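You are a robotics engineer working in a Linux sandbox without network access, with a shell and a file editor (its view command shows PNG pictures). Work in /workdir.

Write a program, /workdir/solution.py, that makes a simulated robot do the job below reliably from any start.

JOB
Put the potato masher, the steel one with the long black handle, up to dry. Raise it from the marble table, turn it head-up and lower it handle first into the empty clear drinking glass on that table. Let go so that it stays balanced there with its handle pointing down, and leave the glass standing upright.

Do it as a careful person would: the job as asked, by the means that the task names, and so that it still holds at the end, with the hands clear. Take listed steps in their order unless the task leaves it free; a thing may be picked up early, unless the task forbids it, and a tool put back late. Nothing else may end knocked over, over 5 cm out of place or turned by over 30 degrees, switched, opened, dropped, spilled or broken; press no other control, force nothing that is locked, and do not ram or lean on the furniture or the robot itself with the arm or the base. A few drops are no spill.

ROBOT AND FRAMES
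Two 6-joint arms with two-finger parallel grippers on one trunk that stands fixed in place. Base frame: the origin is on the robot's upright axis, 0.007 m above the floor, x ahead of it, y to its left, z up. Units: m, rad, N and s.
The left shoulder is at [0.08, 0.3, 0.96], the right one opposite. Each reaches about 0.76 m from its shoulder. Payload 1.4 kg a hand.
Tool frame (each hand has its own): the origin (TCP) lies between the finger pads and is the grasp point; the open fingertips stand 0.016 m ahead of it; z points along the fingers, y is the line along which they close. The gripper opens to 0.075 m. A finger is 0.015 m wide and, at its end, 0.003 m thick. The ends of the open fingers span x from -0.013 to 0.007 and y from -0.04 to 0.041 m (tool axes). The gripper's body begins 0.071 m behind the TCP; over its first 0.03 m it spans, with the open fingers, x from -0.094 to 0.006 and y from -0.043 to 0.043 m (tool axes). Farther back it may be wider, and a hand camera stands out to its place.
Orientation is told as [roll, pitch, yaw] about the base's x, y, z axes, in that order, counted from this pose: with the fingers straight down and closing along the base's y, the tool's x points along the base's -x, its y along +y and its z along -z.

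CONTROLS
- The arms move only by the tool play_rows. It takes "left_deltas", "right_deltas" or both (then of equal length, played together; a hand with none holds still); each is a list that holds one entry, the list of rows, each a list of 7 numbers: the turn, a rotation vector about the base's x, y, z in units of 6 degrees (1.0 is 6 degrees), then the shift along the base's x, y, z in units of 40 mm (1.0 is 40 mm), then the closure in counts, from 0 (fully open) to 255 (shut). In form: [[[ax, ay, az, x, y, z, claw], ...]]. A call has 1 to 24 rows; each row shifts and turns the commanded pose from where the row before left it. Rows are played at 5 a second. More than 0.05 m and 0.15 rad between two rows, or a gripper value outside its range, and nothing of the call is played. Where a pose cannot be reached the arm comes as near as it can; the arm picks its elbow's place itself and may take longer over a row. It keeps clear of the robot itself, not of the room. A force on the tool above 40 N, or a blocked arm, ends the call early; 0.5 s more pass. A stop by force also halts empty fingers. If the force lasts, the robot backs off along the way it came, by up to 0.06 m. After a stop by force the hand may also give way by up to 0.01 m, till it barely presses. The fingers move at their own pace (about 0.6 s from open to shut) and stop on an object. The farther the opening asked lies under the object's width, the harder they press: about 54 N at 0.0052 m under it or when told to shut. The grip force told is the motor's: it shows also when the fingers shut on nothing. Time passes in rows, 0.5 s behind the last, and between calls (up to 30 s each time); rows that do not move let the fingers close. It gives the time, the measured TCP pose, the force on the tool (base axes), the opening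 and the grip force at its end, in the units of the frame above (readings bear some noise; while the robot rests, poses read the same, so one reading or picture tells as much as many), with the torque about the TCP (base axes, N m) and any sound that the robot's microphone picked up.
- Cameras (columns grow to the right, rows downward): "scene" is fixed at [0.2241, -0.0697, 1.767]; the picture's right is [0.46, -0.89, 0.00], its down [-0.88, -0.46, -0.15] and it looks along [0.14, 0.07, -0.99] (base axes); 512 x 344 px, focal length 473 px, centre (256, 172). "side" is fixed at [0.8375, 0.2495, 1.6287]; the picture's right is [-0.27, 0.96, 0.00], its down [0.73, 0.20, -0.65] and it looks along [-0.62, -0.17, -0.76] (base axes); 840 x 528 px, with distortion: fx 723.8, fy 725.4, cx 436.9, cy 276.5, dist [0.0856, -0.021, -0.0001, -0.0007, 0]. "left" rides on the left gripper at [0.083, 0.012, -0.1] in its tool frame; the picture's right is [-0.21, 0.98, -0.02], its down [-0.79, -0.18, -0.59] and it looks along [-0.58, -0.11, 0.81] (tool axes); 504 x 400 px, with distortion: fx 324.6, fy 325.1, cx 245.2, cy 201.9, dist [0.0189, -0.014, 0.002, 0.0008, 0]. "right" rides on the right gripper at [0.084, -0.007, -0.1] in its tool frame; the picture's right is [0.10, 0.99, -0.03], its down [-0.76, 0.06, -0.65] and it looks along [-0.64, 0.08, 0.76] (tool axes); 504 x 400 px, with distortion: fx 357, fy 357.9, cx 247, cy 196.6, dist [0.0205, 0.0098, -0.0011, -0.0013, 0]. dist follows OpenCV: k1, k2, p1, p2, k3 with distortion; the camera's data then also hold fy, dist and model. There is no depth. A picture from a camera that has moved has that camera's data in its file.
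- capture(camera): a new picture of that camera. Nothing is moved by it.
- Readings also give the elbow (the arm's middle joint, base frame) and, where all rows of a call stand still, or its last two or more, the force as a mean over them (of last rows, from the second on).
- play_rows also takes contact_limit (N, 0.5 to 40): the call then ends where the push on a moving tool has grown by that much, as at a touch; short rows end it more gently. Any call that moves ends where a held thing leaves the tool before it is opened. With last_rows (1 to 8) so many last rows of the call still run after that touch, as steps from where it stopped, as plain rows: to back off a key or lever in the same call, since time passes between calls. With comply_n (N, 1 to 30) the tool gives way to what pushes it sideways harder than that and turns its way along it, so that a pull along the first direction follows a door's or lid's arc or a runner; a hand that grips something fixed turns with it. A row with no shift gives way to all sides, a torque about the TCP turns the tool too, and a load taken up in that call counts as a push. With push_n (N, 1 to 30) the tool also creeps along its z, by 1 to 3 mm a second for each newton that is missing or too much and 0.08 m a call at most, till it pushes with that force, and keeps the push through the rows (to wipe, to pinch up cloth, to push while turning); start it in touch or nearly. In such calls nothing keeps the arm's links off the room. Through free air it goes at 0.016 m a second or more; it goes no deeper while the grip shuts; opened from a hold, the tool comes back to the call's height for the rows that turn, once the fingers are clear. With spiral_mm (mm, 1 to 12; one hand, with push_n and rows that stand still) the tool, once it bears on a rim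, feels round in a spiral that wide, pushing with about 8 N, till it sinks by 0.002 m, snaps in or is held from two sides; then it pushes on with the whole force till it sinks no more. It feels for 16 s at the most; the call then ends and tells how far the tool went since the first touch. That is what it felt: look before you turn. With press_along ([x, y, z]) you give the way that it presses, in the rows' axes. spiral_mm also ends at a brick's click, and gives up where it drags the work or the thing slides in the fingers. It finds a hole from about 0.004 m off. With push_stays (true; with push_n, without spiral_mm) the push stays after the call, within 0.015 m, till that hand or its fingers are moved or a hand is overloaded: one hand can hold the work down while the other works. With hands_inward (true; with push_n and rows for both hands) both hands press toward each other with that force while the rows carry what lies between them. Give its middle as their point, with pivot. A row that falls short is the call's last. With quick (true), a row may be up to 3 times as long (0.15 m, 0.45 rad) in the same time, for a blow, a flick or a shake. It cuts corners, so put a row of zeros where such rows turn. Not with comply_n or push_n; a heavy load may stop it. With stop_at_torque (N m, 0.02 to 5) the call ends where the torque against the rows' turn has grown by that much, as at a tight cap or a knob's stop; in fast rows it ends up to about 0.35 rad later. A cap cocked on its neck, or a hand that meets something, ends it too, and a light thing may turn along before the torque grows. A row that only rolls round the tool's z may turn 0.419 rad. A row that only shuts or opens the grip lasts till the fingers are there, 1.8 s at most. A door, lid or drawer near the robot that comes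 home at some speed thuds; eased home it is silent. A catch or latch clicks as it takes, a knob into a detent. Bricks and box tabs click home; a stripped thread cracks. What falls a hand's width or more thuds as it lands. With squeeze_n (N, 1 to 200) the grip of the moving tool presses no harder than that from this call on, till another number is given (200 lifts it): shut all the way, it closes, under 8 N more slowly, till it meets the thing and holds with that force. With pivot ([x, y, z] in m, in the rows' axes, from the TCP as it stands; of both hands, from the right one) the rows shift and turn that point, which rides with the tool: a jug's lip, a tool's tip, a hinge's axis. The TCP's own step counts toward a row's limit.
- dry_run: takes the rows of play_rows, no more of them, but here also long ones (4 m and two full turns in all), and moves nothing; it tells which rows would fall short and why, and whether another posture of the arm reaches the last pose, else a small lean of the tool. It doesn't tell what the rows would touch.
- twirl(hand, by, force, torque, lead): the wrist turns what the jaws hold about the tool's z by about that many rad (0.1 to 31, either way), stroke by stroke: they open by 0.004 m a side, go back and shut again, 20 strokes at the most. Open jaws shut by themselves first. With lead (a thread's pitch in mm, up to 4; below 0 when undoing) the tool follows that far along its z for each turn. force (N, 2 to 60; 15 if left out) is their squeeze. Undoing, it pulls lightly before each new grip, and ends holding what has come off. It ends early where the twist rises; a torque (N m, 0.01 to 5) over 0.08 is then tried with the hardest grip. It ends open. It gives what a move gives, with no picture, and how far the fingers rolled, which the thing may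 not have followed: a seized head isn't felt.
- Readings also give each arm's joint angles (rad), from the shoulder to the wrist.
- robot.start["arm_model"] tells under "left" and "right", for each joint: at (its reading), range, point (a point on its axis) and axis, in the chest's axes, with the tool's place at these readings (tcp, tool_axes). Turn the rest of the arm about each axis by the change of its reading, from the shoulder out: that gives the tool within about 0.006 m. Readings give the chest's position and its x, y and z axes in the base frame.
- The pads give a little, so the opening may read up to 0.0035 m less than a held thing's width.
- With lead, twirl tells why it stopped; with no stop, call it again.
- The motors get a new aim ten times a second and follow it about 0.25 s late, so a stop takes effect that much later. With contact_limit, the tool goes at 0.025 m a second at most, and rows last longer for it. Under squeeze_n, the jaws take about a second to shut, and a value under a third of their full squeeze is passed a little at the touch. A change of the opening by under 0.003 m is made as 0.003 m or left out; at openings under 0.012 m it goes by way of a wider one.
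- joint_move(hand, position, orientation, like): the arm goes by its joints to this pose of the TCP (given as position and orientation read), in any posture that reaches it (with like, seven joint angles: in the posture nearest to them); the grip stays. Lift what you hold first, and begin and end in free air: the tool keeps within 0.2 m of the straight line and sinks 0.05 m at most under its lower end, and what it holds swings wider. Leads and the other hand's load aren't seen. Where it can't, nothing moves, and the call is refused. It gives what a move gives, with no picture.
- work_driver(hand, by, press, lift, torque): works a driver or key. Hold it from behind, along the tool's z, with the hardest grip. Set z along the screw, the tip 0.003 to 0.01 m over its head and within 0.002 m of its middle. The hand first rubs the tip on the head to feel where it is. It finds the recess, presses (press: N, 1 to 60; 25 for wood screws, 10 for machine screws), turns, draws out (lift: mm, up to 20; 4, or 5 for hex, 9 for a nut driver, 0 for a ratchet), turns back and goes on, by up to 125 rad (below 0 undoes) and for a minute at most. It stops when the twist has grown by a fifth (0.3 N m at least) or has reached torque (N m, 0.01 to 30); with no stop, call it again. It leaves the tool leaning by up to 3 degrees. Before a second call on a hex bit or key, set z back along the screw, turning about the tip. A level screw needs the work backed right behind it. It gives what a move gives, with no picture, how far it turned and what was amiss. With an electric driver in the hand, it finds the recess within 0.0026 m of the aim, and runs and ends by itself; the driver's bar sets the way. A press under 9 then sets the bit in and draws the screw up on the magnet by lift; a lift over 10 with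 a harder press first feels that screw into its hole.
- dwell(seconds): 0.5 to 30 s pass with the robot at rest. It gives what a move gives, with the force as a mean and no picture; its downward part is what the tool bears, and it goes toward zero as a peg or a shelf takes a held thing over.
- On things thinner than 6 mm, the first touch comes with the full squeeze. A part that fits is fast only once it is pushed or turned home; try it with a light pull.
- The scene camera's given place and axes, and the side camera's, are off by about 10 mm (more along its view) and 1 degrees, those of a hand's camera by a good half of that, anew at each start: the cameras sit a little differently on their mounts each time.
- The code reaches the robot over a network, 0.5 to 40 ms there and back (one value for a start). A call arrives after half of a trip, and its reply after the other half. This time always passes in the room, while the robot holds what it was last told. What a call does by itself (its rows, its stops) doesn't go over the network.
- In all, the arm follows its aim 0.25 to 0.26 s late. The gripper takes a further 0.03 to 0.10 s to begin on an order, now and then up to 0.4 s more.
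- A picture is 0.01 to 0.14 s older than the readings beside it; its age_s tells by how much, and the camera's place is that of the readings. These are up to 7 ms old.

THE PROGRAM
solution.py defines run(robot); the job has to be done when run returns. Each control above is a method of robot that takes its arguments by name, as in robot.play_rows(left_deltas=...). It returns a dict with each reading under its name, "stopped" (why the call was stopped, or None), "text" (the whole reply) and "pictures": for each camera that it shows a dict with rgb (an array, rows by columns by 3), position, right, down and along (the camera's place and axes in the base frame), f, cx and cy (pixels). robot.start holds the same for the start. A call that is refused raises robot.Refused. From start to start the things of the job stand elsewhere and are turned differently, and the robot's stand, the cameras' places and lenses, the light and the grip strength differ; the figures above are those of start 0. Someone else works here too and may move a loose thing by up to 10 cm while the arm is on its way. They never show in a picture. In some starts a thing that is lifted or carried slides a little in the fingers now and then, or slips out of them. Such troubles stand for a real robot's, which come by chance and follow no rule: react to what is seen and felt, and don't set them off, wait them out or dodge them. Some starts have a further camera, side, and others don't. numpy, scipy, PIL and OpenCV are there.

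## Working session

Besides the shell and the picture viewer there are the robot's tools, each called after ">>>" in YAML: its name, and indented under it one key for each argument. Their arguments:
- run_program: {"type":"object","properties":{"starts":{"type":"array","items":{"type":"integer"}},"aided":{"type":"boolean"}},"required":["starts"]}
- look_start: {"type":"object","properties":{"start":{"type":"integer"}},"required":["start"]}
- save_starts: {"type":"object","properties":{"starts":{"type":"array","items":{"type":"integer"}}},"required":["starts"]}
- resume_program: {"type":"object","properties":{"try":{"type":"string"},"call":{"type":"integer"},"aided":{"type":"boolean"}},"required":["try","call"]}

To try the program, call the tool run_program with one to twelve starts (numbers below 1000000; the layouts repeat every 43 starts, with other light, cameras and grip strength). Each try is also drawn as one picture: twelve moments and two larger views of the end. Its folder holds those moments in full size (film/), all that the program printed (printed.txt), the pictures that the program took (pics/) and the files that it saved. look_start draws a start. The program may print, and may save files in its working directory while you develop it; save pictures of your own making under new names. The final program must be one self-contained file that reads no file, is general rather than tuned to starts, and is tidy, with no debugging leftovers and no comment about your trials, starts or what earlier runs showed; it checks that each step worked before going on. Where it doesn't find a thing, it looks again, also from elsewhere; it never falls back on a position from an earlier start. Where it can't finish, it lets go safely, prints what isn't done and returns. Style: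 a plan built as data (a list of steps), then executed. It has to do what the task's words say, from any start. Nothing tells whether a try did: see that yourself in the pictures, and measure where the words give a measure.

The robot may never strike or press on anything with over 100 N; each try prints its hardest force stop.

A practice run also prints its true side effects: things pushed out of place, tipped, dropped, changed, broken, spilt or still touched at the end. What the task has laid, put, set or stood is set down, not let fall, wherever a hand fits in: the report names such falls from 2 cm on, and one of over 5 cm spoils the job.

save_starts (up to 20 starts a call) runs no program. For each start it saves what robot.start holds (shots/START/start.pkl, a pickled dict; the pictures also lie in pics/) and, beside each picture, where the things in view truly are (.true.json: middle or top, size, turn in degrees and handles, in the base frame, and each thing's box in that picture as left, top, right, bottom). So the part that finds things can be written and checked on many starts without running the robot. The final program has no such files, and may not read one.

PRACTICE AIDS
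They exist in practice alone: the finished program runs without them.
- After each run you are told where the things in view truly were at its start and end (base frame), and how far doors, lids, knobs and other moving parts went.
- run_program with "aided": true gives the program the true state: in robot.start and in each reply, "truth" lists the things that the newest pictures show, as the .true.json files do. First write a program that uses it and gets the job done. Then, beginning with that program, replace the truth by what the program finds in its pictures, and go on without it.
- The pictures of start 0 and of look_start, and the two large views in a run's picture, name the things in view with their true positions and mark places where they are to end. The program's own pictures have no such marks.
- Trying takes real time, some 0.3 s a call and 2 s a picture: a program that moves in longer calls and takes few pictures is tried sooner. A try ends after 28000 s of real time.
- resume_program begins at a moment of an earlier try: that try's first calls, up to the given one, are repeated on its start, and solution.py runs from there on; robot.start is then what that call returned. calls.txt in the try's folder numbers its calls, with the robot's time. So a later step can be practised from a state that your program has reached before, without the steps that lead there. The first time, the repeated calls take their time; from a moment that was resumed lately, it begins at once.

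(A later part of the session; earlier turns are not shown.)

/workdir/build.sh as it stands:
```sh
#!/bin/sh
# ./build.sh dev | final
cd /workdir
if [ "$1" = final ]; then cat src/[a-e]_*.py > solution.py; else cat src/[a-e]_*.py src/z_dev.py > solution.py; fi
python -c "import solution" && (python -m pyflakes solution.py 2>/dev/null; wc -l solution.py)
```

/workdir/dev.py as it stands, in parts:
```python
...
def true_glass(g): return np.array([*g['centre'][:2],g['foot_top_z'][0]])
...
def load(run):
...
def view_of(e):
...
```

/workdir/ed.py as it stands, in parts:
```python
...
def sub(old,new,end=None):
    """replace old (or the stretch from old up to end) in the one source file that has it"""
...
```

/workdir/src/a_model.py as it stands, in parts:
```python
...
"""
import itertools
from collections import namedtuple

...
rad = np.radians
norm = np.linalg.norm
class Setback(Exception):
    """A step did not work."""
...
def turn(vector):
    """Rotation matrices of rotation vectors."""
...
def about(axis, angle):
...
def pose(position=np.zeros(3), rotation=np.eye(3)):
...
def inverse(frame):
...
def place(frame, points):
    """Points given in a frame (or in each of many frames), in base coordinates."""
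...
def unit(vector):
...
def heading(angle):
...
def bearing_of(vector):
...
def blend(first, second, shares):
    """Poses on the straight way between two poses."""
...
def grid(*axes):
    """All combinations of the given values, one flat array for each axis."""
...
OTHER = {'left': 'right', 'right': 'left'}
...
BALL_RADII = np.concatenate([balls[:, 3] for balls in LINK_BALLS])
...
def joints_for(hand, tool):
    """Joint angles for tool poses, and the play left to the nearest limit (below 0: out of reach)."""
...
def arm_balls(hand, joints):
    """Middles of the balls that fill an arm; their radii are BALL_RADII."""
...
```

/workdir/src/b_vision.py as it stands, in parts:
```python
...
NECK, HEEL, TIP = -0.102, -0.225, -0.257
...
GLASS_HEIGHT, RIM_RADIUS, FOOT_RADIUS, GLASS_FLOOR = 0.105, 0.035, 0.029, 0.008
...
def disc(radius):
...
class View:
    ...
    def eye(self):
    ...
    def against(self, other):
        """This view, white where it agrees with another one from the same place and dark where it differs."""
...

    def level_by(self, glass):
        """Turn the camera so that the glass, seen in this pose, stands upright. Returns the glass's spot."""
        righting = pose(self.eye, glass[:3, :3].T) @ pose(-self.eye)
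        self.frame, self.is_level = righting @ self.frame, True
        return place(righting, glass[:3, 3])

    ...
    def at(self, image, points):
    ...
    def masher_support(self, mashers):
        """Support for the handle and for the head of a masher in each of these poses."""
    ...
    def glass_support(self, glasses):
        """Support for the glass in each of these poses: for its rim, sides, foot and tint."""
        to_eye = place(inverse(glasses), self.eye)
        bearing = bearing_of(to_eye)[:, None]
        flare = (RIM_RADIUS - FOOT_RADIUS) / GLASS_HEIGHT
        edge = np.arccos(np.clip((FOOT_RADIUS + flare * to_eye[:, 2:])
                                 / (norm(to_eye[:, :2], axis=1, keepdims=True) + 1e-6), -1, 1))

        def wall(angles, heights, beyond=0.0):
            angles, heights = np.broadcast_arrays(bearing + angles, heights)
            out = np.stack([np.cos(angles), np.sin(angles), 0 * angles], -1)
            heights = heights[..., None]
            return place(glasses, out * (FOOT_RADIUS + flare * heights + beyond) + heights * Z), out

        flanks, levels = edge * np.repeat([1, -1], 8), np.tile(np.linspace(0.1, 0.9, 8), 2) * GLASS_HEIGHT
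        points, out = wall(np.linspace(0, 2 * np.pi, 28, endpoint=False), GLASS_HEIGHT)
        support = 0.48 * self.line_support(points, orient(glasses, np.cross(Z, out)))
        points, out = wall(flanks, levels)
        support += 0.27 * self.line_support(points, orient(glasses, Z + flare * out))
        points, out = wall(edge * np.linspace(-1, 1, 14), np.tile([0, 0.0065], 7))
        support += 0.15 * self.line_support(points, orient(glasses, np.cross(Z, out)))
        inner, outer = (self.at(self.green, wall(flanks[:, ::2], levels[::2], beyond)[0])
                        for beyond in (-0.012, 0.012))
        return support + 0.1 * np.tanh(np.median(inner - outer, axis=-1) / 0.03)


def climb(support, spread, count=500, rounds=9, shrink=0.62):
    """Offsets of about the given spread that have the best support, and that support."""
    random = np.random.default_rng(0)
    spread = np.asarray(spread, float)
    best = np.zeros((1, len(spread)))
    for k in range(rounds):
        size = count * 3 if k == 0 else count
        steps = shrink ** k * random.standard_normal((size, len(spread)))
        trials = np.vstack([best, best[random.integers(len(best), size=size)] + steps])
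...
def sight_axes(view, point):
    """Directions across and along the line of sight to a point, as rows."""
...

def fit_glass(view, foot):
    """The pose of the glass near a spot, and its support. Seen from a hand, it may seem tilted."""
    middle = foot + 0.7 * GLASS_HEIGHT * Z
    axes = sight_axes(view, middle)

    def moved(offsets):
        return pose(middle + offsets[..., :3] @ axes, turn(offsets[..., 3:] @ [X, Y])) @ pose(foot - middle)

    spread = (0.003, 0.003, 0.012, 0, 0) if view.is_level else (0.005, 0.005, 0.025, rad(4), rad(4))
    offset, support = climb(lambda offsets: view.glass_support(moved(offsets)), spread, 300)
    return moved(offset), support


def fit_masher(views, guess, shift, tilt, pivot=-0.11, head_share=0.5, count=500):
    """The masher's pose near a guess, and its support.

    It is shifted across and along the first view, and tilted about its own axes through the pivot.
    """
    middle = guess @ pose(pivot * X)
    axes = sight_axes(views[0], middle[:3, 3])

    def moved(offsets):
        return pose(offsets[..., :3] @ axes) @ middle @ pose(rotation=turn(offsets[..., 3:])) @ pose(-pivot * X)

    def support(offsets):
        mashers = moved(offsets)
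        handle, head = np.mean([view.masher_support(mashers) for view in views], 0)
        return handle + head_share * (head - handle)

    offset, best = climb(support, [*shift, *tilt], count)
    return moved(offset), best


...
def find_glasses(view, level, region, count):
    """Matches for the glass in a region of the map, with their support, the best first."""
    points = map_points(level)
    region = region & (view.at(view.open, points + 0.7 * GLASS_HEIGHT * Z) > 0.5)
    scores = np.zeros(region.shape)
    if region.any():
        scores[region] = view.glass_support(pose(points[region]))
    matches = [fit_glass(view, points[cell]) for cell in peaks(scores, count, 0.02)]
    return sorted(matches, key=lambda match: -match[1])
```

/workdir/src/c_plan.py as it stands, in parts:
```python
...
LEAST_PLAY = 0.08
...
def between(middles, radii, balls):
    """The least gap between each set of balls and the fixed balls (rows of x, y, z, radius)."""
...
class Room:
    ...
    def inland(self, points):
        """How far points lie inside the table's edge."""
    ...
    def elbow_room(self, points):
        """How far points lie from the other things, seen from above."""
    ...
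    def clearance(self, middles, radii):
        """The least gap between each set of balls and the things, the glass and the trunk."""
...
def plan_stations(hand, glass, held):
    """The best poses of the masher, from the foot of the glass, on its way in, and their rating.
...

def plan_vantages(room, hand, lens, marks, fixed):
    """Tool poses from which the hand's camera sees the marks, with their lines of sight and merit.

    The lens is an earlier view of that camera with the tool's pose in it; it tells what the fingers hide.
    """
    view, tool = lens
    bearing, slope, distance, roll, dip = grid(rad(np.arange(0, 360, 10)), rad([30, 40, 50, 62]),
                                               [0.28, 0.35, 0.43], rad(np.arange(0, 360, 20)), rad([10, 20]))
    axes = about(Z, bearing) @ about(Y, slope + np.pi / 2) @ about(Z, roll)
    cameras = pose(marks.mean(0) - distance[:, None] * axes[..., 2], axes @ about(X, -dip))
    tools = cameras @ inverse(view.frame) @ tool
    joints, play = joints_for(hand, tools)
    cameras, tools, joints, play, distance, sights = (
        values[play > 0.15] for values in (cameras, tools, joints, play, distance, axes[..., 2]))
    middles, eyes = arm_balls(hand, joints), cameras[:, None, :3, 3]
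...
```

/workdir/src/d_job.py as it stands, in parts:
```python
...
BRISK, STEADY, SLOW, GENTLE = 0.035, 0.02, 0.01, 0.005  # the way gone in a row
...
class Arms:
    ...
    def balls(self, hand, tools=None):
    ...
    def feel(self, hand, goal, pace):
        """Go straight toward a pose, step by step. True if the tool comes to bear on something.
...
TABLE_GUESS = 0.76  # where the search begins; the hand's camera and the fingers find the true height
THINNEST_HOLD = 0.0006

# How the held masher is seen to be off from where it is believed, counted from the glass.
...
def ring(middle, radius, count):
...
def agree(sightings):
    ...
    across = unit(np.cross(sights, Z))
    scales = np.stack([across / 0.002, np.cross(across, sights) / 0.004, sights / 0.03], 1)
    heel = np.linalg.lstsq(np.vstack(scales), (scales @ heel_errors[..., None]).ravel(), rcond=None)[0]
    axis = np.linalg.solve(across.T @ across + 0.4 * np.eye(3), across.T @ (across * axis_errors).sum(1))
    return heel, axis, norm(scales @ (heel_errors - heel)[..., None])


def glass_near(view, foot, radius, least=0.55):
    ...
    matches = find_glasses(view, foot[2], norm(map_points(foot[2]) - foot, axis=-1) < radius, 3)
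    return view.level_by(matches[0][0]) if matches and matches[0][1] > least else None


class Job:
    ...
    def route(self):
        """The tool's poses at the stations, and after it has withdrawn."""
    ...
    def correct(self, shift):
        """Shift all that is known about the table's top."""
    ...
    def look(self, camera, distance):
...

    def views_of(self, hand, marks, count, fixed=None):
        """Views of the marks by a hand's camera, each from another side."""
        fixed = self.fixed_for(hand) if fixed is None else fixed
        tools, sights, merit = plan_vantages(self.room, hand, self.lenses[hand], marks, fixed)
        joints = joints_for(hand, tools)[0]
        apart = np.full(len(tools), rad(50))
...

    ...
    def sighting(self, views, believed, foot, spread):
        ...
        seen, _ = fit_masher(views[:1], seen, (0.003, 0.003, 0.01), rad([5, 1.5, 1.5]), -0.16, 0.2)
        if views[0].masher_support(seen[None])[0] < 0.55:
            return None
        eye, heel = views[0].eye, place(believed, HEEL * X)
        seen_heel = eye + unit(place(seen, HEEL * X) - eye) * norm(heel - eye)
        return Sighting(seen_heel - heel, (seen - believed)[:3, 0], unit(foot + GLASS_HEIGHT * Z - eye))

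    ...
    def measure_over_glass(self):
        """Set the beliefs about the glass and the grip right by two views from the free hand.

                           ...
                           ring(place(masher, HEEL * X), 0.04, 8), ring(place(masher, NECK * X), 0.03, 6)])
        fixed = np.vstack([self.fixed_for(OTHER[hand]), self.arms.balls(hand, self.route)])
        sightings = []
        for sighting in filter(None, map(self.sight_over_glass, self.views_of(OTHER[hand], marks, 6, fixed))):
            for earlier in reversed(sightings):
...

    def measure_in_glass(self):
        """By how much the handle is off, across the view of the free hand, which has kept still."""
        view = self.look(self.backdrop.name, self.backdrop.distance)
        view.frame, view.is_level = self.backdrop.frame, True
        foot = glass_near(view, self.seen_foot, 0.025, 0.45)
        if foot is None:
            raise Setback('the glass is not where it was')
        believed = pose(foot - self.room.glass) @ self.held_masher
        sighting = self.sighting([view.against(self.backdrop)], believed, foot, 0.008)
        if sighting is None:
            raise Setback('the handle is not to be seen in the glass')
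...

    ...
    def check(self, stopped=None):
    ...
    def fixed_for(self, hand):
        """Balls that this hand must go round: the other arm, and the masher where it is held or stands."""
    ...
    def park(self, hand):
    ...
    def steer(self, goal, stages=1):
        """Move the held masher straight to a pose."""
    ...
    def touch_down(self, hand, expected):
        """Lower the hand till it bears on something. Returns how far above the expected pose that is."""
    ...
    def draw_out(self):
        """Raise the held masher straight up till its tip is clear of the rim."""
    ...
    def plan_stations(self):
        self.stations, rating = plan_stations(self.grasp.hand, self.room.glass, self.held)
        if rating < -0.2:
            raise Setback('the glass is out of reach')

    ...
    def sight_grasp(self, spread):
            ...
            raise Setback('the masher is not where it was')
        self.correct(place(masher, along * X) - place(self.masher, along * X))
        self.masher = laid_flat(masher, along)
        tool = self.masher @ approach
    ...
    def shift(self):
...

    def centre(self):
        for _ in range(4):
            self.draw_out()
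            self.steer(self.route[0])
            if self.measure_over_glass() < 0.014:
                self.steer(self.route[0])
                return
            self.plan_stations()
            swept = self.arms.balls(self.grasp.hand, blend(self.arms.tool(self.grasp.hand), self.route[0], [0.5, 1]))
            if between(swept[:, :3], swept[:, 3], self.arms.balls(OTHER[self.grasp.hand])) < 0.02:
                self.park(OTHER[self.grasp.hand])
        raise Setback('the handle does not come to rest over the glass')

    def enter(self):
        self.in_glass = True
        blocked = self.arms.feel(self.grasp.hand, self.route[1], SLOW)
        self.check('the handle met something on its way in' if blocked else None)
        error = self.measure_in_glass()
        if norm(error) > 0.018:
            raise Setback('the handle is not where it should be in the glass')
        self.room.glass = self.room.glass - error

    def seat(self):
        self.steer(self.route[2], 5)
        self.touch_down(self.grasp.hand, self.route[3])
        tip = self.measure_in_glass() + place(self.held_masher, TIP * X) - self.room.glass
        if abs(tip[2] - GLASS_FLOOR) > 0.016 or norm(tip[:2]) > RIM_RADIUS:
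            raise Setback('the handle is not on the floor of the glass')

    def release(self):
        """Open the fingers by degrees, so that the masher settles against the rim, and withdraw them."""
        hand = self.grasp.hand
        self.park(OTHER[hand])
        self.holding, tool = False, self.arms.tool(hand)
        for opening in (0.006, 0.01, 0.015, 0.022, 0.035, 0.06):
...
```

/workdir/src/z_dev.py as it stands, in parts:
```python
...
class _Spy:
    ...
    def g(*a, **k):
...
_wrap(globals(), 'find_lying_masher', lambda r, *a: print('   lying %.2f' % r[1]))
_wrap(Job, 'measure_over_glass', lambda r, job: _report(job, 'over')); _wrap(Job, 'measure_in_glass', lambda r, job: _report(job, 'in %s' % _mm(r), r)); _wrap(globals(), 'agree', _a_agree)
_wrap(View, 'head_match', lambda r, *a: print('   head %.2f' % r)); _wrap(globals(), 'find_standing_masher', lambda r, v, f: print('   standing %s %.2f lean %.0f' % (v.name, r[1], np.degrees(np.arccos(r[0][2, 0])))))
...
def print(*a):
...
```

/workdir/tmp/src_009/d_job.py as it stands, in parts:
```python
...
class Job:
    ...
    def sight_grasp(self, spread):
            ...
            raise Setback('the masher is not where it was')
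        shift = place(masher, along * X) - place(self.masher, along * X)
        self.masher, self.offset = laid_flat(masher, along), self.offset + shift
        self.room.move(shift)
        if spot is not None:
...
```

View /workdir/tmp/a.png

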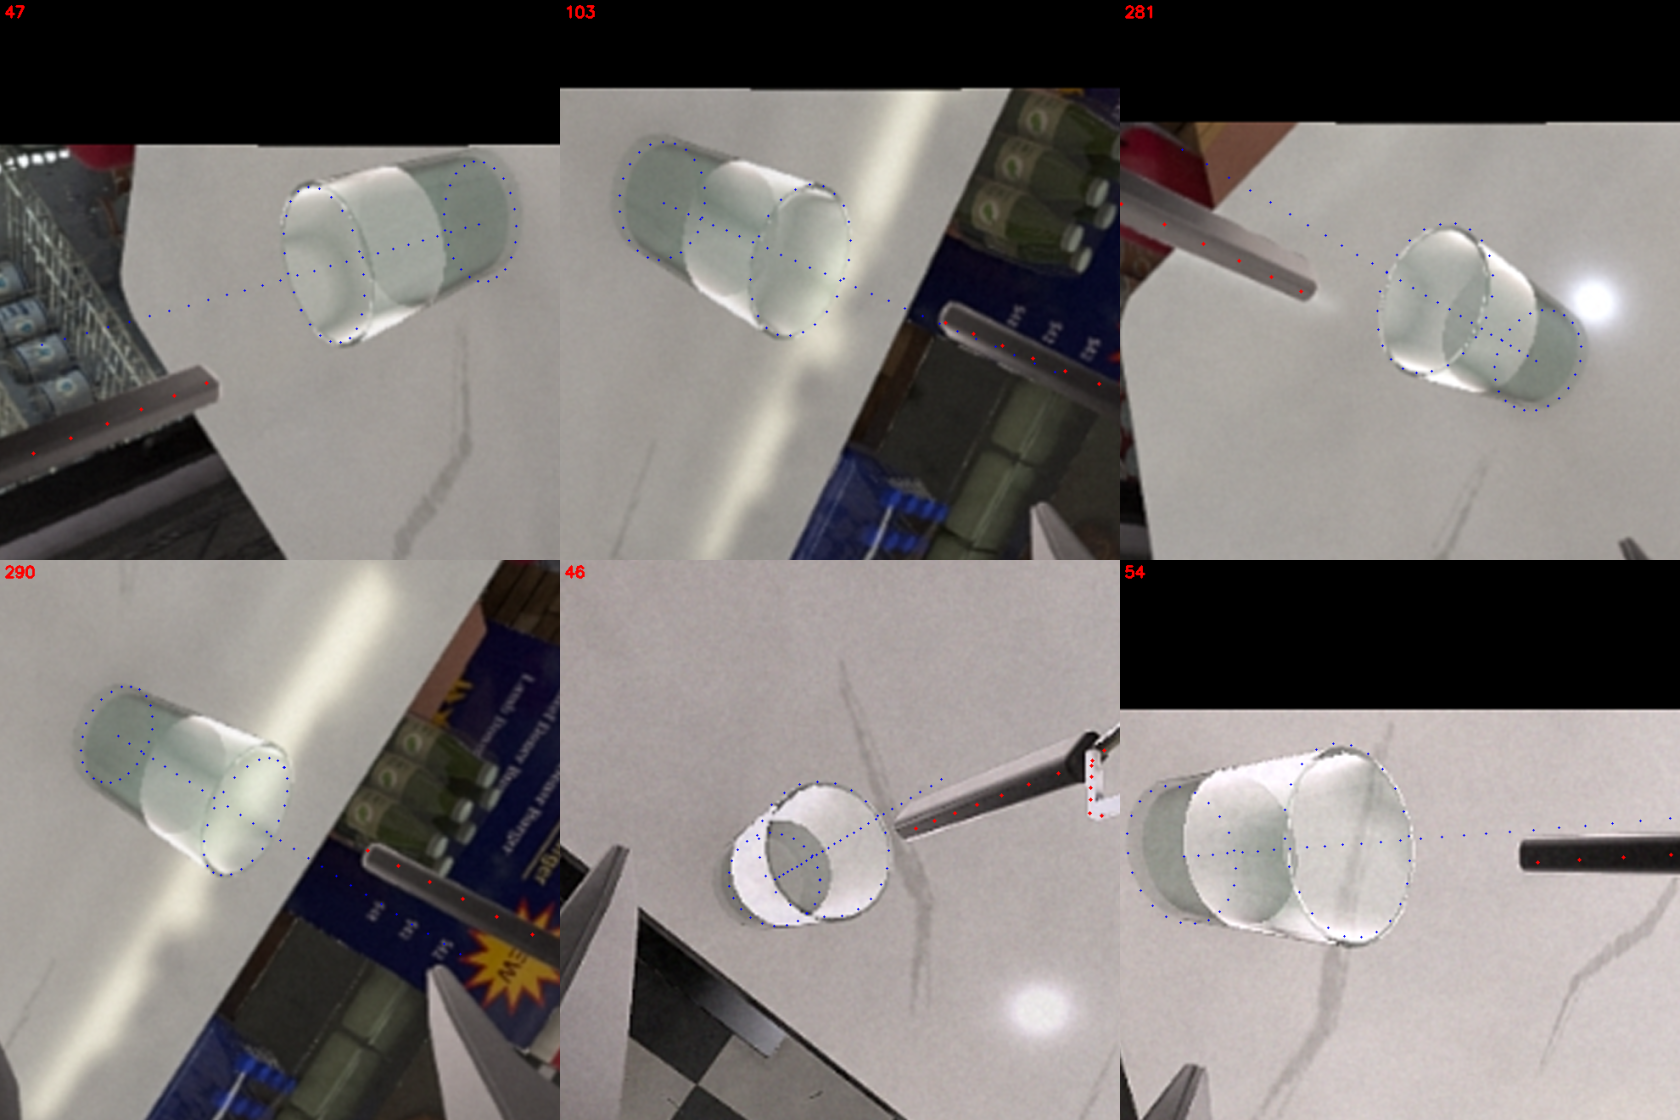

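```bash
cd /workdir && cat > tmp/s7.py <<'EOF'
exec(open('/workdir/dev.py').read())
import copy
def _tm(m):
    M = pose(m['centre'], about(Z, rad(m['yaw'])) @ about(Y, -rad(m['tilt'])))
    a = unit(np.array(m['centre']) - m['handles'][0])
    if norm(a-M[:3,0])>0.05: print('axis differs',a,M[:3,0]); M[:3, 0] = a
    return M @ pose(.128 * X)
def pairs(runs):
    for run in runs:
        L=[e for e in load(run) if e['kind']=='cap']
        for a,b in zip(L,L[1:]):
            if a['tag']=='centre' and a.get('glass') and b.get('masher') and b['tag']=='centre' and 'potato masher' in a['truth'] and 'juice glass' in a['truth']:
                yield run,a,b
def sharp(v,r=2,p=2):
    w=copy.copy(v); w.edges=v.edges*((v.contrast/(cv2.dilate(v.contrast,disc(r))+1e-9))**p)[...,None]; return w
def error(a,eye,g,M):
    R=pose(eye,g[:3,:3].T)@pose(-eye); foot=place(R,g[:3,3]); M=R@M
    T=a['truth']; Mt=_tm(T['potato masher']); rel=place(Mt,HEEL*X)-true_glass(T['juice glass'])
    s=unit(foot+GLASS_HEIGHT*Z-eye); ac=unit(np.cross(s,Z)); up=np.cross(ac,s)
    err=eye+unit(place(M,HEEL*X)-eye)*norm(foot+rel-eye)-foot-rel
    return [err@ac*1e3,err@up*1e3,np.degrees((M[:3,0]-Mt[:3,0])@ac)]
def refit(view,g,spread=(0.002,0.002,0.012,rad(2.5),rad(2.5)),f=None):
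    middle=place(g,.7*GLASS_HEIGHT*Z); axes=sight_axes(view,middle)
    def moved(o): return pose(middle+o[...,:3]@axes,turn(o[...,3:]@[X,Y]))@pose(-middle)@g
    f=f or view.glass_support
    o,s=climb(lambda o:f(moved(o)),spread,300); return moved(o)
if __name__=='__main__':
    E={}
    for run,a,b in pairs(sys.argv[1:]):
        v,w=view_of(a),view_of(b); g=a['glass'][0][0][0][0]
        m=b['masher'][-1]; M=v.frame@inverse(m[4])@m[0]
        w.frame=v.frame; d=v.against(w)
        G={'old':g,'again':refit(v,g),'s22':refit(sharp(v),g),'s32':refit(sharp(v,3),g),'s14':refit(sharp(v,1,4),g)}
        Ms={'old':M,'s32':fit_masher([sharp(d,3)],M,(0.002,0.002,0.005),rad([5,1,1]),-0.16,0.2)[0]}
        for k in G:
            for j in Ms: E.setdefault((k,j),[]).append(error(a,v.eye,G[k],Ms[j]))
    for k,e in E.items(): print(k,np.mean(e,0).round(1),np.std(e,0).round(1),np.abs(e).max(0).round(1))
EOF
time python tmp/s7.py 023_start18 023_start17 023_start21 023_start0 023_start22 023_start28
```

```text
axis differs [-0.06   0.     0.998] [ 0.07  -0.001  0.998]
axis differs [-0.06   0.     0.998] [ 0.07  -0.001  0.998]
axis differs [-0.06   0.     0.998] [ 0.07  -0.001  0.998]
axis differs [-0.06   0.     0.998] [ 0.07  -0.001  0.998]
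axis differs [-0.06   0.     0.998] [ 0.07  -0.001  0.998]
axis differs [-0.06   0.     0.998] [ 0.07  -0.001  0.998]
axis differs [-0.06   0.     0.998] [ 0.07  -0.001  0.998]
axis differs [-0.06   0.     0.998] [ 0.07  -0.001  0.998]
axis differs [-0.06   0.     0.998] [ 0.07  -0.001  0.998]
axis differs [-0.06   0.     0.998] [ 0.07  -0.001  0.998]
axis differs [-0.091  0.     0.996] [0.07  0.    0.998]
axis differs [-0.091  0.     0.996] [0.07  0.    0.998]
axis differs [-0.091  0.     0.996] [0.07  0.    0.998]
axis differs [-0.091  0.     0.996] [0.07  0.    0.998]
axis differs [-0.091  0.     0.996] [0.07  0.    0.998]
axis differs [-0.091  0.     0.996] [0.07  0.    0.998]
axis differs [-0.091  0.     0.996] [0.07  0.    0.998]
axis differs [-0.091  0.     0.996] [0.07  0.    0.998]
axis differs [-0.091  0.     0.996] [0.07  0.    0.998]
axis differs [-0.091  0.     0.996] [0.07  0.    0.998]
axis differs [-0.029 -0.029  0.999] [0.022 0.027 0.999]
axis differs [-0.029 -0.029  0.999] [0.022 0.027 0.999]
axis differs [-0.029 -0.029  0.999] [0.022 0.027 0.999]
axis differs [-0.029 -0.029  0.999] [0.022 0.027 0.999]
axis differs [-0.029 -0.029  0.999] [0.022 0.027 0.999]
axis differs [-0.029 -0.029  0.999] [0.022 0.027 0.999]
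axis differs [-0.029 -0.029  0.999] [0.022 0.027 0.999]
axis differs [-0.029 -0.029  0.999] [0.022 0.027 0.999]
axis differs [-0.029 -0.029  0.999] [0.022 0.027 0.999]
axis differs [-0.029 -0.029  0.999] [0.022 0.027 0.999]
axis differs [-0.03  -0.06   0.998] [0.023 0.026 0.999]
axis differs [-0.03  -0.06   0.998] [0.023 0.026 0.999]
axis differs [-0.03  -0.06   0.998] [0.023 0.026 0.999]
axis differs [-0.03  -0.06   0.998] [0.023 0.026 0.999]
axis differs [-0.03  -0.06   0.998] [0.023 0.026 0.999]
axis differs [-0.03  -0.06   0.998] [0.023 0.026 0.999]
axis differs [-0.03  -0.06   0.998] [0.023 0.026 0.999]
axis differs [-0.03  -0.06   0.998] [0.023 0.026 0.999]
axis differs [-0.03  -0.06   0.998] [0.023 0.026 0.999]
axis differs [-0.03  -0.06   0.998] [0.023 0.026 0.999]
axis differs [-0.03  -0.03   0.999] [0.026 0.023 0.999]
axis differs [-0.03  -0.03   0.999] [0.026 0.023 0.999]
axis differs [-0.03  -0.03   0.999] [0.026 0.023 0.999]
axis differs [-0.03  -0.03   0.999] [0.026 0.023 0.999]
axis differs [-0.03  -0.03   0.999] [0.026 0.023 0.999]
axis differs [-0.03  -0.03   0.999] [0.026 0.023 0.999]
axis differs [-0.03  -0.03   0.999] [0.026 0.023 0.999]
axis differs [-0.03  -0.03   0.999] [0.026 0.023 0.999]
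axis differs [-0.03  -0.03   0.999] [0.026 0.023 0.999]
axis differs [-0.03  -0.03   0.999] [0.026 0.023 0.999]
axis differs [ 0.    -0.091  0.996] [ 0. -0.  1.]
axis differs [ 0.    -0.091  0.996] [ 0. -0.  1.]
axis differs [ 0.    -0.091  0.996] [ 0. -0.  1.]
axis differs [ 0.    -0.091  0.996] [ 0. -0.  1.]
axis differs [ 0.    -0.091  0.996] [ 0. -0.  1.]
axis differs [ 0.    -0.091  0.996] [ 0. -0.  1.]
axis differs [ 0.    -0.091  0.996] [ 0. -0.  1.]
axis differs [ 0.    -0.091  0.996] [ 0. -0.  1.]
axis differs [ 0.    -0.091  0.996] [ 0. -0.  1.]
axis differs [ 0.    -0.091  0.996] [ 0. -0.  1.]
axis differs [ 0.    -0.091  0.996] [-0.001  0.017  1.   ]
axis differs [ 0.    -0.091  0.996] [-0.001  0.017  1.   ]
axis differs [ 0.    -0.091  0.996] [-0.001  0.017  1.   ]
axis differs [ 0.    -0.091  0.996] [-0.001  0.017  1.   ]
axis differs [ 0.    -0.091  0.996] [-0.001  0.017  1.   ]
axis differs [ 0.    -0.091  0.996] [-0.001  0.017  1.   ]
axis differs [ 0.    -0.091  0.996] [-0.001  0.017  1.   ]
axis differs [ 0.    -0.091  0.996] [-0.001  0.017  1.   ]
axis differs [ 0.    -0.091  0.996] [-0.001  0.017  1.   ]
axis differs [ 0.    -0.091  0.996] [-0.001  0.017  1.   ]
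axis differs [ 0.12  -0.09   0.989] [ 0.014 -0.011  1.   ]
axis differs [ 0.12  -0.09   0.989] [ 0.014 -0.011  1.   ]
axis differs [ 0.12  -0.09   0.989] [ 0.014 -0.011  1.   ]
axis differs [ 0.12  -0.09   0.989] [ 0.014 -0.011  1.   ]
axis differs [ 0.12  -0.09   0.989] [ 0.014 -0.011  1.   ]
axis differs [ 0.12  -0.09   0.989] [ 0.014 -0.011  1.   ]
axis differs [ 0.12  -0.09   0.989] [ 0.014 -0.011  1.   ]
axis differs [ 0.12  -0.09   0.989] [ 0.014 -0.011  1.   ]
axis differs [ 0.12  -0.09   0.989] [ 0.014 -0.011  1.   ]
axis differs [ 0.12  -0.09   0.989] [ 0.014 -0.011  1.   ]
axis differs [ 0.09  -0.09   0.992] [ 0.014 -0.011  1.   ]
axis differs [ 0.09  -0.09   0.992] [ 0.014 -0.011  1.   ]
axis differs [ 0.09  -0.09   0.992] [ 0.014 -0.011  1.   ]
axis differs [ 0.09  -0.09   0.992] [ 0.014 -0.011  1.   ]
axis differs [ 0.09  -0.09   0.992] [ 0.014 -0.011  1.   ]
axis differs [ 0.09  -0.09   0.992] [ 0.014 -0.011  1.   ]
axis differs [ 0.09  -0.09   0.992] [ 0.014 -0.011  1.   ]
axis differs [ 0.09  -0.09   0.992] [ 0.014 -0.011  1.   ]
axis differs [ 0.09  -0.09   0.992] [ 0.014 -0.011  1.   ]
axis differs [ 0.09  -0.09   0.992] [ 0.014 -0.011  1.   ]
axis differs [ 0.03  -0.12   0.992] [-0.002  0.087  0.996]
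axis differs [ 0.03  -0.12   0.992] [-0.002  0.087  0.996]
axis differs [ 0.03  -0.12   0.992] [-0.002  0.087  0.996]
axis differs [ 0.03  -0.12   0.992] [-0.002  0.087  0.996]
axis differs [ 0.03  -0.12   0.992] [-0.002  0.087  0.996]
axis differs [ 0.03  -0.12   0.992] [-0.002  0.087  0.996]
axis differs [ 0.03  -0.12   0.992] [-0.002  0.087  0.996]
axis differs [ 0.03  -0.12   0.992] [-0.002  0.087  0.996]
axis differs [ 0.03  -0.12   0.992] [-0.002  0.087  0.996]
axis differs [ 0.03  -0.12   0.992] [-0.002  0.087  0.996]
axis differs [ 0.    -0.12   0.993] [0.002 0.087 0.996]
axis differs [ 0.    -0.12   0.993] [0.002 0.087 0.996]
axis differs [ 0.    -0.12   0.993] [0.002 0.087 0.996]
axis differs [ 0.    -0.12   0.993] [0.002 0.087 0.996]
axis differs [ 0.    -0.12   0.993] [0.002 0.087 0.996]
axis differs [ 0.    -0.12   0.993] [0.002 0.087 0.996]
axis differs [ 0.    -0.12   0.993] [0.002 0.087 0.996]
axis differs [ 0.    -0.12   0.993] [0.002 0.087 0.996]
axis differs [ 0.    -0.12   0.993] [0.002 0.087 0.996]
axis differs [ 0.    -0.12   0.993] [0.002 0.087 0.996]
axis differs [-0.029  0.029  0.999] [ 0.046 -0.025  0.999]
axis differs [-0.029  0.029  0.999] [ 0.046 -0.025  0.999]
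axis differs [-0.029  0.029  0.999] [ 0.046 -0.025  0.999]
axis differs [-0.029  0.029  0.999] [ 0.046 -0.025  0.999]
axis differs [-0.029  0.029  0.999] [ 0.046 -0.025  0.999]
axis differs [-0.029  0.029  0.999] [ 0.046 -0.025  0.999]
axis differs [-0.029  0.029  0.999] [ 0.046 -0.025  0.999]
axis differs [-0.029  0.029  0.999] [ 0.046 -0.025  0.999]
axis differs [-0.029  0.029  0.999] [ 0.046 -0.025  0.999]
axis differs [-0.029  0.029  0.999] [ 0.046 -0.025  0.999]
axis differs [-0.03   0.03   0.999] [ 0.045 -0.026  0.999]
axis differs [-0.03   0.03   0.999] [ 0.045 -0.026  0.999]
axis differs [-0.03   0.03   0.999] [ 0.045 -0.026  0.999]
axis differs [-0.03   0.03   0.999] [ 0.045 -0.026  0.999]
axis differs [-0.03   0.03   0.999] [ 0.045 -0.026  0.999]
axis differs [-0.03   0.03   0.999] [ 0.045 -0.026  0.999]
axis differs [-0.03   0.03   0.999] [ 0.045 -0.026  0.999]
axis differs [-0.03   0.03   0.999] [ 0.045 -0.026  0.999]
axis differs [-0.03   0.03   0.999] [ 0.045 -0.026  0.999]
axis differs [-0.03   0.03   0.999] [ 0.045 -0.026  0.999]
('old', 'old') [-1.1  0.8 -1. ] [5.  5.1 2.6] [11.4 15.1  8.3]
('old', 's32') [-1.1  0.8 -1. ] [4.6 4.9 2.5] [12.4 13.9  8.4]
('again', 'old') [-1.1  0.7 -1.1] [5.1 5.2 2.6] [12.  15.2  8. ]
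('again', 's32') [-1.1  0.7 -1. ] [4.7 5.  2.6] [12.1 14.2  8.1]
('s22', 'old') [-1.1  1.4 -0.9] [3.9 4.6 2. ] [10.9 11.4  7.8]
('s22', 's32') [-1.1  1.3 -0.9] [3.5 4.3 2. ] [12.   9.7  7.9]
('s32', 'old') [-0.8  1.8 -0.8] [3.6 4.9 2.1] [10.8 16.4  8. ]
('s32', 's32') [-0.8  1.7 -0.8] [3.3 4.7 2.1] [11.8 15.8  8. ]
('s14', 'old') [-1.3  1.5 -1. ] [3.9 4.5 2. ] [10.9 11.8  7.9]
('s14', 's32') [-1.2  1.4 -0.9] [3.5 4.2 2. ] [11.9 10.1  8. ]
real	0m8.567s
user	0m8.715s
sys	0m0.056s
```

```bash
cd /workdir && sed -i "s/    if norm(a-M\[:3,0\])>0.05: print('axis differs',a,M\[:3,0\]); M\[:3, 0\] = a/    M[:3,0]=a/" tmp/s7.py && cat > tmp/s8.py <<'EOF'
__name__='x'
exec(open('/workdir/tmp/s7.py').read())
def mirror(view,glasses,sig):
    to_eye=place(inverse(glasses),view.eye); ac=np.cross(Z,heading(bearing_of(to_eye)))
    h,r=grid(np.linspace(0.0,0.09,10),np.arange(-0.009,0.0061,0.001))
    w=(FOOT_RADIUS+h*(RIM_RADIUS-FOOT_RADIUS)/GLASS_HEIGHT+r)[:,None]*ac[:,None]
    A,B=(np.diff(view.at(view.light,place(glasses,h[:,None]*Z+s*w)).reshape(len(glasses),10,-1),axis=-1) for s in (1,-1))
    return ((A*B).sum(-1)/(0.5*(A*A+B*B).sum(-1)+sig**2)).mean(-1)
E={}; names=[]
for run,a,b in pairs(sys.argv[1:]):
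    v,w=view_of(a),view_of(b); g=a['glass'][0][0][0][0]; names.append((run,a['n']))
    m=b['masher'][-1]; M=v.frame@inverse(m[4])@m[0]
    w.frame=v.frame; d=v.against(w); s=sharp(v,3)
    G={'old':g,'s22':refit(sharp(v),g),'s32':refit(s,g),'s31':refit(sharp(v,3,1),g),'s42':refit(sharp(v,4),g),
       'mir':refit(v,g,f=lambda G:s.glass_support(G)+0.2*mirror(v,G,0.02)),'mir2':refit(v,g,f=lambda G:s.glass_support(G)+0.5*mirror(v,G,0.02))}
    Ms={'s32':fit_masher([sharp(d,3)],M,(0.002,0.002,0.005),rad([5,1,1]),-0.16,0.2)[0]}
    for k in G:
        for j in Ms: E.setdefault((k,j),[]).append(error(a,v.eye,G[k],Ms[j]))
for k,e in E.items(): print(k,np.mean(e,0).round(1),np.std(e,0).round(1),np.abs(e).max(0).round(1))
for n,e,f in zip(names,E['s32','s32'],E['mir','s32']): print(n,np.round(e,1),np.round(f,1))
EOF
time python tmp/s8.py 023_start18 023_start17 023_start21 023_start0 023_start22 023_start28
```

```text
('old', 's32') [-0.8  0.5 -1.1] [4.3 4.7 2.7] [ 8.8 13.6  8.4]
('s22', 's32') [-0.9  1.1 -1. ] [3.  4.2 2.2] [ 8.4 10.7  7.9]
('s32', 's32') [-0.6  1.5 -0.9] [2.9 4.5 2.2] [ 8.3 12.3  8. ]
('s31', 's32') [-0.7  1.  -1. ] [3.2 4.  2.3] [ 8.4 10.1  8.2]
('s42', 's32') [-0.4  1.3 -0.9] [2.8 4.2 2.2] [ 8.4 12.3  7.8]
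('mir', 's32') [ 0.2  1.5 -0.6] [2.2 4.2 2. ] [ 6.3 15.1  7.2]
('mir2', 's32') [ 0.1  1.7 -0.7] [2.  4.5 2. ] [ 3.9 16.5  7.1]
('023_start18', 47) [-2.1  2.5 -0.9] [-2.8  3.4 -1.5]
('023_start18', 56) [ 1.8  1.3 -4.6] [ 3.6  2.1 -3.9]
('023_start18', 66) [-3.6  7.7  0.1] [0.4 2.4 0.4]
('023_start18', 75) [ 2.9  2.7 -2. ] [ 3.2  2.3 -2. ]
('023_start18', 85) [-2.6  2.3 -1.8] [ 0.1  2.  -0.5]
('023_start18', 94) [-3.2  0.6 -0.2] [-2.9  0.2 -0.1]
('023_start18', 103) [ 5.  -0.1 -3.9] [ 4.1 -0.8 -4.3]
('023_start18', 112) [ 1.5  0.4 -2.1] [ 1.8  0.6 -1.9]
('023_start18', 156) [ -8.3 -10.2  -4.2] [ 0.1 -5.8 -0.8]
('023_start18', 165) [ 0.9 -5.2  0.2] [-2.1 -2.4 -1.1]
('023_start18', 175) [-3.7 -3.1 -0.4] [-0.5 -3.   0.6]
('023_start18', 184) [ 3.8  4.8 -3.1] [ 3.5  4.2 -3.4]
('023_start18', 194) [-4.2 -3.2  1.3] [-3.2 -3.2  1.6]
('023_start18', 202) [-0.1  7.3 -8. ] [ 2.9  3.8 -7.2]
('023_start18', 210) [-2.6 -0.8 -0.4] [-2.6 -0.9 -0.4]
('023_start18', 219) [ 0.1 -2.8 -2.5] [ 2.  -2.2 -1.8]
('023_start18', 281) [-3.6  4.6 -1. ] [-0.9  4.   0.1]
('023_start18', 290) [ 2.5 -2.9 -1.6] [ 1.  -2.6 -2. ]
('023_start18', 301) [ 1.2 -1.8  0.1] [ 1.6 -1.4  0.3]
('023_start18', 310) [-2.2  2.5 -1.1] [-0.1 -1.3 -0.3]
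('023_start17', 36) [ 0.1 -1.  -1.6] [ 0.3 -0.8 -1.5]
('023_start17', 45) [-1.3  3.1 -1.1] [-0.6  3.3 -0.8]
('023_start17', 55) [-2.3  9.7  3.6] [-2.9  9.5  3.2]
('023_start17', 64) [3.7 8.3 0.2] [ 0.3 15.1  0.5]
('023_start21', 160) [-1.4  4.6 -1. ] [-1.   4.4 -0.8]
('023_start21', 169) [1.1 2.2 0.4] [-0.2  2.4 -0.2]
('023_start21', 178) [ 1.9  3.4 -0. ] [ 1.6  3.7 -0.1]
('023_start21', 187) [-3.7  2.8  0.9] [-0.4  4.1  2.1]
('023_start0', 35) [-0.5 -3.   0.7] [-0.5 -3.1  0.7]
('023_start0', 46) [ 4.6 12.3  3. ] [-0.5 10.8 -0. ]
('023_start0', 54) [-0.5  5.2 -3.5] [ 6.3  3.9 -0.2]
('023_start22', 81) [-0.9 -2.6 -0.1] [-0.5 -2.4  0.1]
('023_start22', 89) [ 1.2  1.8 -0.7] [ 0.4  1.7 -1.1]
('023_start28', 38) [-1.7  1.9  1.6] [-2.   1.9  1.4]
('023_start28', 46) [-3.3 -3.2  2.4] [-3.  -3.4  2.5]
real	0m13.652s
user	0m13.792s
sys	0m0.116s
```

```bash
cd /workdir && cat ed.py && cat > tmp/e1.py <<'EOF'
import sys; sys.path.insert(0,'/workdir')
from ed import sub
sub('''import itertools
''','''import copy
import itertools
''')
sub('''    def level_by(self, glass):''','''    def sharpened(self):
        """This view with its edges thinned to their ridges, for the last touch to a fit."""
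        view = copy.copy(self)
        view.edges = self.edges * (self.contrast / (cv2.dilate(self.contrast, disc(3)) + 1e-9))[..., None] ** 2
        return view

    def level_by(self, glass):''')
sub('''        return support + 0.1 * np.tanh(np.median(inner - outer, axis=-1) / 0.03)
''','''        return support + 0.1 * np.tanh(np.median(inner - outer, axis=-1) / 0.03)

    def glass_symmetry(self, glasses):
        """How well the two sides of the glass mirror each other in each of these poses, up to 1."""
        heights, beyond = grid(np.linspace(0, 0.09, 10), np.linspace(-0.009, 0.006, 16))
        radii = FOOT_RADIUS + heights * (RIM_RADIUS - FOOT_RADIUS) / GLASS_HEIGHT + beyond
        aside = radii[:, None] * unit(np.cross(Z, place(inverse(glasses), self.eye)))[:, None]
        sides = [self.at(self.light, place(glasses, heights[:, None] * Z + side)) for side in (aside, -aside)]
        left, right = np.diff(np.reshape(sides, (2, -1, 10, 16)))
        return (2 * (left * right).sum(-1) / ((left ** 2 + right ** 2).sum(-1) + 8e-4)).mean(-1)
''')
sub('''def fit_glass(view, foot):''','''def fit_glass(view, guess, support, spread):
    """The pose of the glass near a guess, and its support. Seen from a hand, it may seem tilted."""
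    middle = place(guess, 0.7 * GLASS_HEIGHT * Z)
    axes = sight_axes(view, middle)

    def moved(offsets):
        return pose(middle + offsets[..., :3] @ axes, turn(offsets[..., 3:] @ [X, Y])) @ pose(-middle) @ guess

    scales = [0.6, 0.6, 2.4, 0, 0] if view.is_level else [1, 1, 5, 15, 15]
    offset, best = climb(lambda offsets: support(moved(offsets)), spread * np.array(scales), 300)
    return moved(offset), best


''','def fit_masher(')
sub('''fit_glass(view, points[cell]) for''','''fit_glass(view, pose(points[cell]), view.glass_support, 0.005) for''')
sub('''    return view.level_by(matches[0][0]) if matches and matches[0][1] > least else None
''','''    if not matches or matches[0][1] < least:
        return None
    sharp = view.sharpened()
    glass, _ = fit_glass(view, matches[0][0],
                         lambda glasses: sharp.glass_support(glasses) + view.glass_symmetry(glasses) / 2, 0.0025)
    return view.level_by(glass)
''')
sub('''        if views[0].masher_support(seen[None])[0] < 0.55:
            return None
''','''        if views[0].masher_support(seen[None])[0] < 0.55:
            return None
        seen, _ = fit_masher([views[0].sharpened()], seen, (0.002, 0.002, 0.005), rad([5, 1, 1]), -0.16, 0.2)
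''')
sub('np.cross(across, sights) / 0.004','np.cross(across, sights) / 0.0055')
sub('0.4 * np.eye(3)','0.7 * np.eye(3)')
sub('''def plan_vantages(room, hand, lens, marks, fixed):''','''def plan_vantages(room, hand, lens, marks, fixed, screens):
    """Tool poses from which the hand's camera sees the marks, with their lines of sight and merit.

    The lens is an earlier view of that camera with the tool's pose in it; it tells what the fingers
    hide. The arm keeps clear of the fixed balls, and both it and its view keep clear of the screens.
    """
    view, tool = lens
    bearing, slope, distance, roll, dip = grid(rad(np.arange(0, 360, 10)), rad([30, 40, 50, 62]),
                                               [0.28, 0.35, 0.43], rad(np.arange(0, 360, 20)), rad([10, 20]))
    axes = about(Z, bearing) @ about(Y, slope + np.pi / 2) @ about(Z, roll)
    cameras = pose(marks.mean(0) - distance[:, None] * axes[..., 2], axes @ about(X, -dip))
    tools = cameras @ inverse(view.frame) @ tool
    joints, play = joints_for(hand, tools)
    middles, gap = arm_balls(hand, joints[play > 0.15]), np.zeros(len(tools))
    gap[play > 0.15] = np.min([room.clearance(middles, BALL_RADII),
                               between(middles, BALL_RADII, np.vstack([fixed, screens])),
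                               (middles[..., 2] - BALL_RADII).min(-1) - room.level - GLASS_HEIGHT], 0)
    merit = np.minimum(play, 0.3) + 10 * np.minimum(gap, 0.07) - 1.5 * distance - 0.5 * slope
    cameras, tools, sights, merit = (values[gap > 0.035] for values in (cameras, tools, axes[..., 2], merit))
    if len(tools):
        eyes = cameras[:, None, :3, 3]
        rays, to_screens = unit(marks - eyes), screens[:, :3] - eyes
        hidden = ((to_screens ** 2).sum(-1)[:, None] - (rays @ np.swapaxes(to_screens, 1, 2)) ** 2
                  < (screens[:, 3] + 0.01) ** 2).any(-1)
        shown = view.at(view.open, place(view.frame @ inverse(cameras), marks))
        behind = eyes + rays * (room.level - eyes[..., 2:]) / np.minimum(rays[..., 2:], -0.02)
        plain = np.minimum(room.inland(behind), room.elbow_room(behind)) > 0.01
        merit += (3 * shown - 4 * hidden + plain).mean(-1)
    return tools, sights, merit
@@END''','@@NONE') if False else None
s=open('/workdir/src/c_plan.py').read()
i=s.index('def plan_vantages(')
s=s[:i]+'''def plan_vantages(room, hand, lens, marks, fixed, screens):
    """Tool poses from which the hand's camera sees the marks, with their lines of sight and merit.

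    The lens is an earlier view of that camera with the tool's pose in it; it tells what the fingers
    hide. The arm keeps clear of the fixed balls, and both it and its view keep clear of the screens.
    """
    view, tool = lens
    bearing, slope, distance, roll, dip = grid(rad(np.arange(0, 360, 10)), rad([30, 40, 50, 62]),
                                               [0.28, 0.35, 0.43], rad(np.arange(0, 360, 20)), rad([10, 20]))
    axes = about(Z, bearing) @ about(Y, slope + np.pi / 2) @ about(Z, roll)
    cameras = pose(marks.mean(0) - distance[:, None] * axes[..., 2], axes @ about(X, -dip))
    tools = cameras @ inverse(view.frame) @ tool
    joints, play = joints_for(hand, tools)
    middles, gap = arm_balls(hand, joints[play > 0.15]), np.zeros(len(tools))
    gap[play > 0.15] = np.min([room.clearance(middles, BALL_RADII),
                               between(middles, BALL_RADII, np.vstack([fixed, screens])),
                               (middles[..., 2] - BALL_RADII).min(-1) - room.level - GLASS_HEIGHT], 0)
    merit = np.minimum(play, 0.3) + 10 * np.minimum(gap, 0.07) - 1.5 * distance - 0.5 * slope
    cameras, tools, sights, merit = (values[gap > 0.035] for values in (cameras, tools, axes[..., 2], merit))
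    if len(tools):
        eyes = cameras[:, None, :3, 3]
        rays, to_screens = unit(marks - eyes), screens[:, :3] - eyes
        misses = (to_screens ** 2).sum(-1)[:, None] - np.maximum(rays @ np.swapaxes(to_screens, 1, 2), 0) ** 2
        hidden = (misses < (screens[:, 3] + 0.01) ** 2).any(-1)
        shown = view.at(view.open, place(view.frame @ inverse(cameras), marks))
        behind = eyes + rays * (room.level - eyes[..., 2:]) / np.minimum(rays[..., 2:], -0.02)
        plain = np.minimum(room.inland(behind), room.elbow_room(behind)) > 0.01
        merit += (3 * shown - 4 * hidden + plain).mean(-1)
    return tools, sights, merit


'''
open('/workdir/src/c_plan.py','w').write(s)
sub('''    def views_of(self, hand, marks, count, fixed=None):
        """Views of the marks by a hand's camera, each from another side."""
        fixed = self.fixed_for(hand) if fixed is None else fixed
        tools, sights, merit = plan_vantages(self.room, hand, self.lenses[hand], marks, fixed)
''','''    def views_of(self, hand, marks, count, route=None):
        """Views of the marks by a hand's camera, each from another side and clear of the other hand's route."""
        screens = self.arms.balls(OTHER[hand], route)
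        tools, sights, merit = plan_vantages(self.room, hand, self.lenses[hand], marks, self.fixed_for(hand), screens)
''')
sub('''        fixed = np.vstack([self.fixed_for(OTHER[hand]), self.arms.balls(hand, self.route)])
''','')
sub('marks, 6, fixed)','marks, 6, self.route)')
sub('''    def measure_in_glass(self):
        """By how much the handle is off, across the view of the free hand, which has kept still."""
        view = self.look(self.backdrop.name, self.backdrop.distance)
        view.frame, view.is_level = self.backdrop.frame, True
''','''    def measure_in_glass(self):
        """By how much the handle is off, across the view of the free hand, which has kept still.

        None if the holding hand hides the glass.
        """
        view = self.look(self.backdrop.name, self.backdrop.distance)
        view.frame, view.is_level = self.backdrop.frame, True
        if view.at(view.open, ring(self.seen_foot + GLASS_HEIGHT * Z, RIM_RADIUS + 0.01, 12)).mean() < 0.6:
            return None
''')
sub('''        self.correct(place(masher, along * X) - place(self.masher, along * X))
''','''        shift = place(masher, along * X) - place(self.masher, along * X)
        self.correct(shift if norm(shift[:2]) < CAMERA_ERROR else shift * Z)
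''')
sub('''THINNEST_HOLD = 0.0006
''','''CAMERA_ERROR = 0.04  # a thing found farther off than this has been moved
THINNEST_HOLD = 0.0006
''')
sub('''    def centre(self):''','''    def centre(self):
        hand = self.grasp.hand
        for _ in range(5):
            self.draw_out()
            self.steer(self.route[0])
            error = self.measure_over_glass()
            if joints_for(hand, self.route)[1].min() < LEAST_PLAY / 2:
                self.plan_stations()
            elif error < 0.016:
                self.steer(self.route[0])
                return
            swept = self.arms.balls(hand, blend(self.arms.tool(hand), self.route[0], [0.5, 1]))
            if between(swept[:, :3], swept[:, 3], self.arms.balls(OTHER[hand])) < 0.02:
                self.park(OTHER[hand])
        raise Setback('the handle does not come to rest over the glass')

    def enter(self):
        self.in_glass = True
        blocked = self.arms.feel(self.grasp.hand, self.route[1], SLOW)
        self.check('the handle met something on its way in' if blocked else None)
        error = self.measure_in_glass()
        if error is None or norm(error) > 0.018:
            raise Setback('the handle is not seen where it should be in the glass')
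        self.room.glass = self.room.glass - error

    def seat(self):
        self.steer(self.route[2], 5)
        self.touch_down(self.grasp.hand, self.route[3])
        error = self.measure_in_glass()
        tip = place(self.held_masher, TIP * X) - self.room.glass + (0 if error is None else error)
        if abs(tip[2] - GLASS_FLOOR) > 0.02 or norm(tip[:2]) > RIM_RADIUS:
            raise Setback('the handle is not on the floor of the glass')

''','    def release(self):')
sub('if rating < -0.2:','if rating < -0.1:')
EOF
python tmp/e1.py && sed -i "s/_report(job, 'in %s' % _mm(r), r))/_report(job, 'hidden') if r is None else _report(job, 'in %s' % _mm(r), r))/" src/z_dev.py && ./build.sh dev && cat tmp/t3.py tmp/t2.py
```

```text
import glob
def sub(old,new,end=None):
    """replace old (or the stretch from old up to end) in the one source file that has it"""
    hits=[f for f in sorted(glob.glob('/workdir/src/*.py')) if old in open(f).read()]
    assert len(hits)==1,(hits,old)
    s=open(hits[0]).read(); assert s.count(old)==1,(s.count(old),old)
    i=s.index(old); j=s.index(end,i) if end else i+len(old)
    open(hits[0],'w').write(s[:i]+new+s[j:])
1464 solution.py
exec(open('/workdir/dev.py').read())
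rng=np.random.default_rng(int(sys.argv[1])); N=int(sys.argv[2]); stats={}
for i in range(33):
    d,T=shot(i)
    tools={h:read_tool(d,h) for h in SIDE}
    v=View('scene',d['pictures']['scene'],tools,1.0)
    top,things=map_table(v,.76); P=map_points(.76)
    M0=laid_flat(true_masher(T['potato masher']),0); gt=true_glass(T['juice glass'])
    things[:]=False
    if 'ladle' in T:
        l=T['ladle']; Q=(P-l['centre'])@about(Z,rad(l['yaw'])); things=((abs(Q[...,0])<.155)&(abs(Q[...,1])<.015))|(np.hypot(Q[...,0]-.12,Q[...,1])<.045)
    top=depth_in(top)>-.03
    room=Room(gt[2],top,things); room.glass=gt
    for n in range(N):
      Mt=M0
      while n:
        c=place(M0,-.16*X)*[1,1,0]; Mt=pose(c+[*rng.normal(0,.025,2),0],about(Z,rng.uniform(0,6.3)))@pose(-c)@M0
        if room.masher_clearance(Mt)>.025: break
      txt=f'{i}.{n} h {place(Mt,-.16*X)[:2]} yaw {np.degrees(bearing_of(Mt[:3,0])):.0f} g {gt[:2]} rad {[round(float(norm((place(Mt,-.16*X)-SHOULDER[h])[:2])),2) for h in SIDE]}'; t0=time.time()
      try:
        for k in range(4):
          g=plan_grasp(room,Mt)
          if g.spot is None: break
          txt+=f' | {g.hand[0]} x{g.held[0,3]:.2f} p{np.degrees(np.arccos(-g.held[2,2])):.0f} r{np.degrees(np.arcsin(g.held[2,1])):.0f} s{np.degrees(turn_between(g.held,g.approach)[2]):.0f} e{rate_grasps(room,g.hand,(Mt@g.approach)[None])[0]:.2f}'; Mt=g.spot
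      except Setback as e: txt+=' FAIL'; k='fail'
      stats[k]=stats.get(k,0)+1
      if k not in(0,1) or (n==0 and k): print(txt,'%.1fs'%(time.time()-t0),flush=True)
print(stats)
exec(open('/workdir/dev.py').read())
ims=[]
for i in range(33):
    d,T=shot(i); t0=time.time()
    v=View('scene',d['pictures']['scene'],{h:read_tool(d,h) for h in SIDE},1.0)
    top,things=map_table(v,.76); t1=time.time()
    M,s=find_lying_masher(v,.76,top); t2=time.time()
    P=map_points(.76)
    G=find_glasses(v,.76,(depth_in(top)>0.01)&(norm(P[...,:2]-[.3,0],axis=-1)<.65),5); t3=time.time()
    Mt=true_masher(T['potato masher']); gt=true_glass(T['juice glass'])
    print(i,'grain %.4f'%v.grain,'masher %.2f'%s,np.ravel(v.masher_support(M[None])).round(2),((M-Mt)[:3,3]*1e3).round(),np.degrees(turn_between(Mt,M)[2]).round(),'glass',[(round(float(b),2),int(norm(a-gt)*1e3)) for a,b in G],'%.1f %.1f %.1f'%(t1-t0,t2-t1,t3-t2))
    im=v.at(d['pictures']['scene']['rgb'][...,::-1].copy(),P); im[things,2]=200; im[~top,0]=160
    ims.append(label(im[::-1,::-1].copy(),i))
tile(ims,6,size=(320,230))
```

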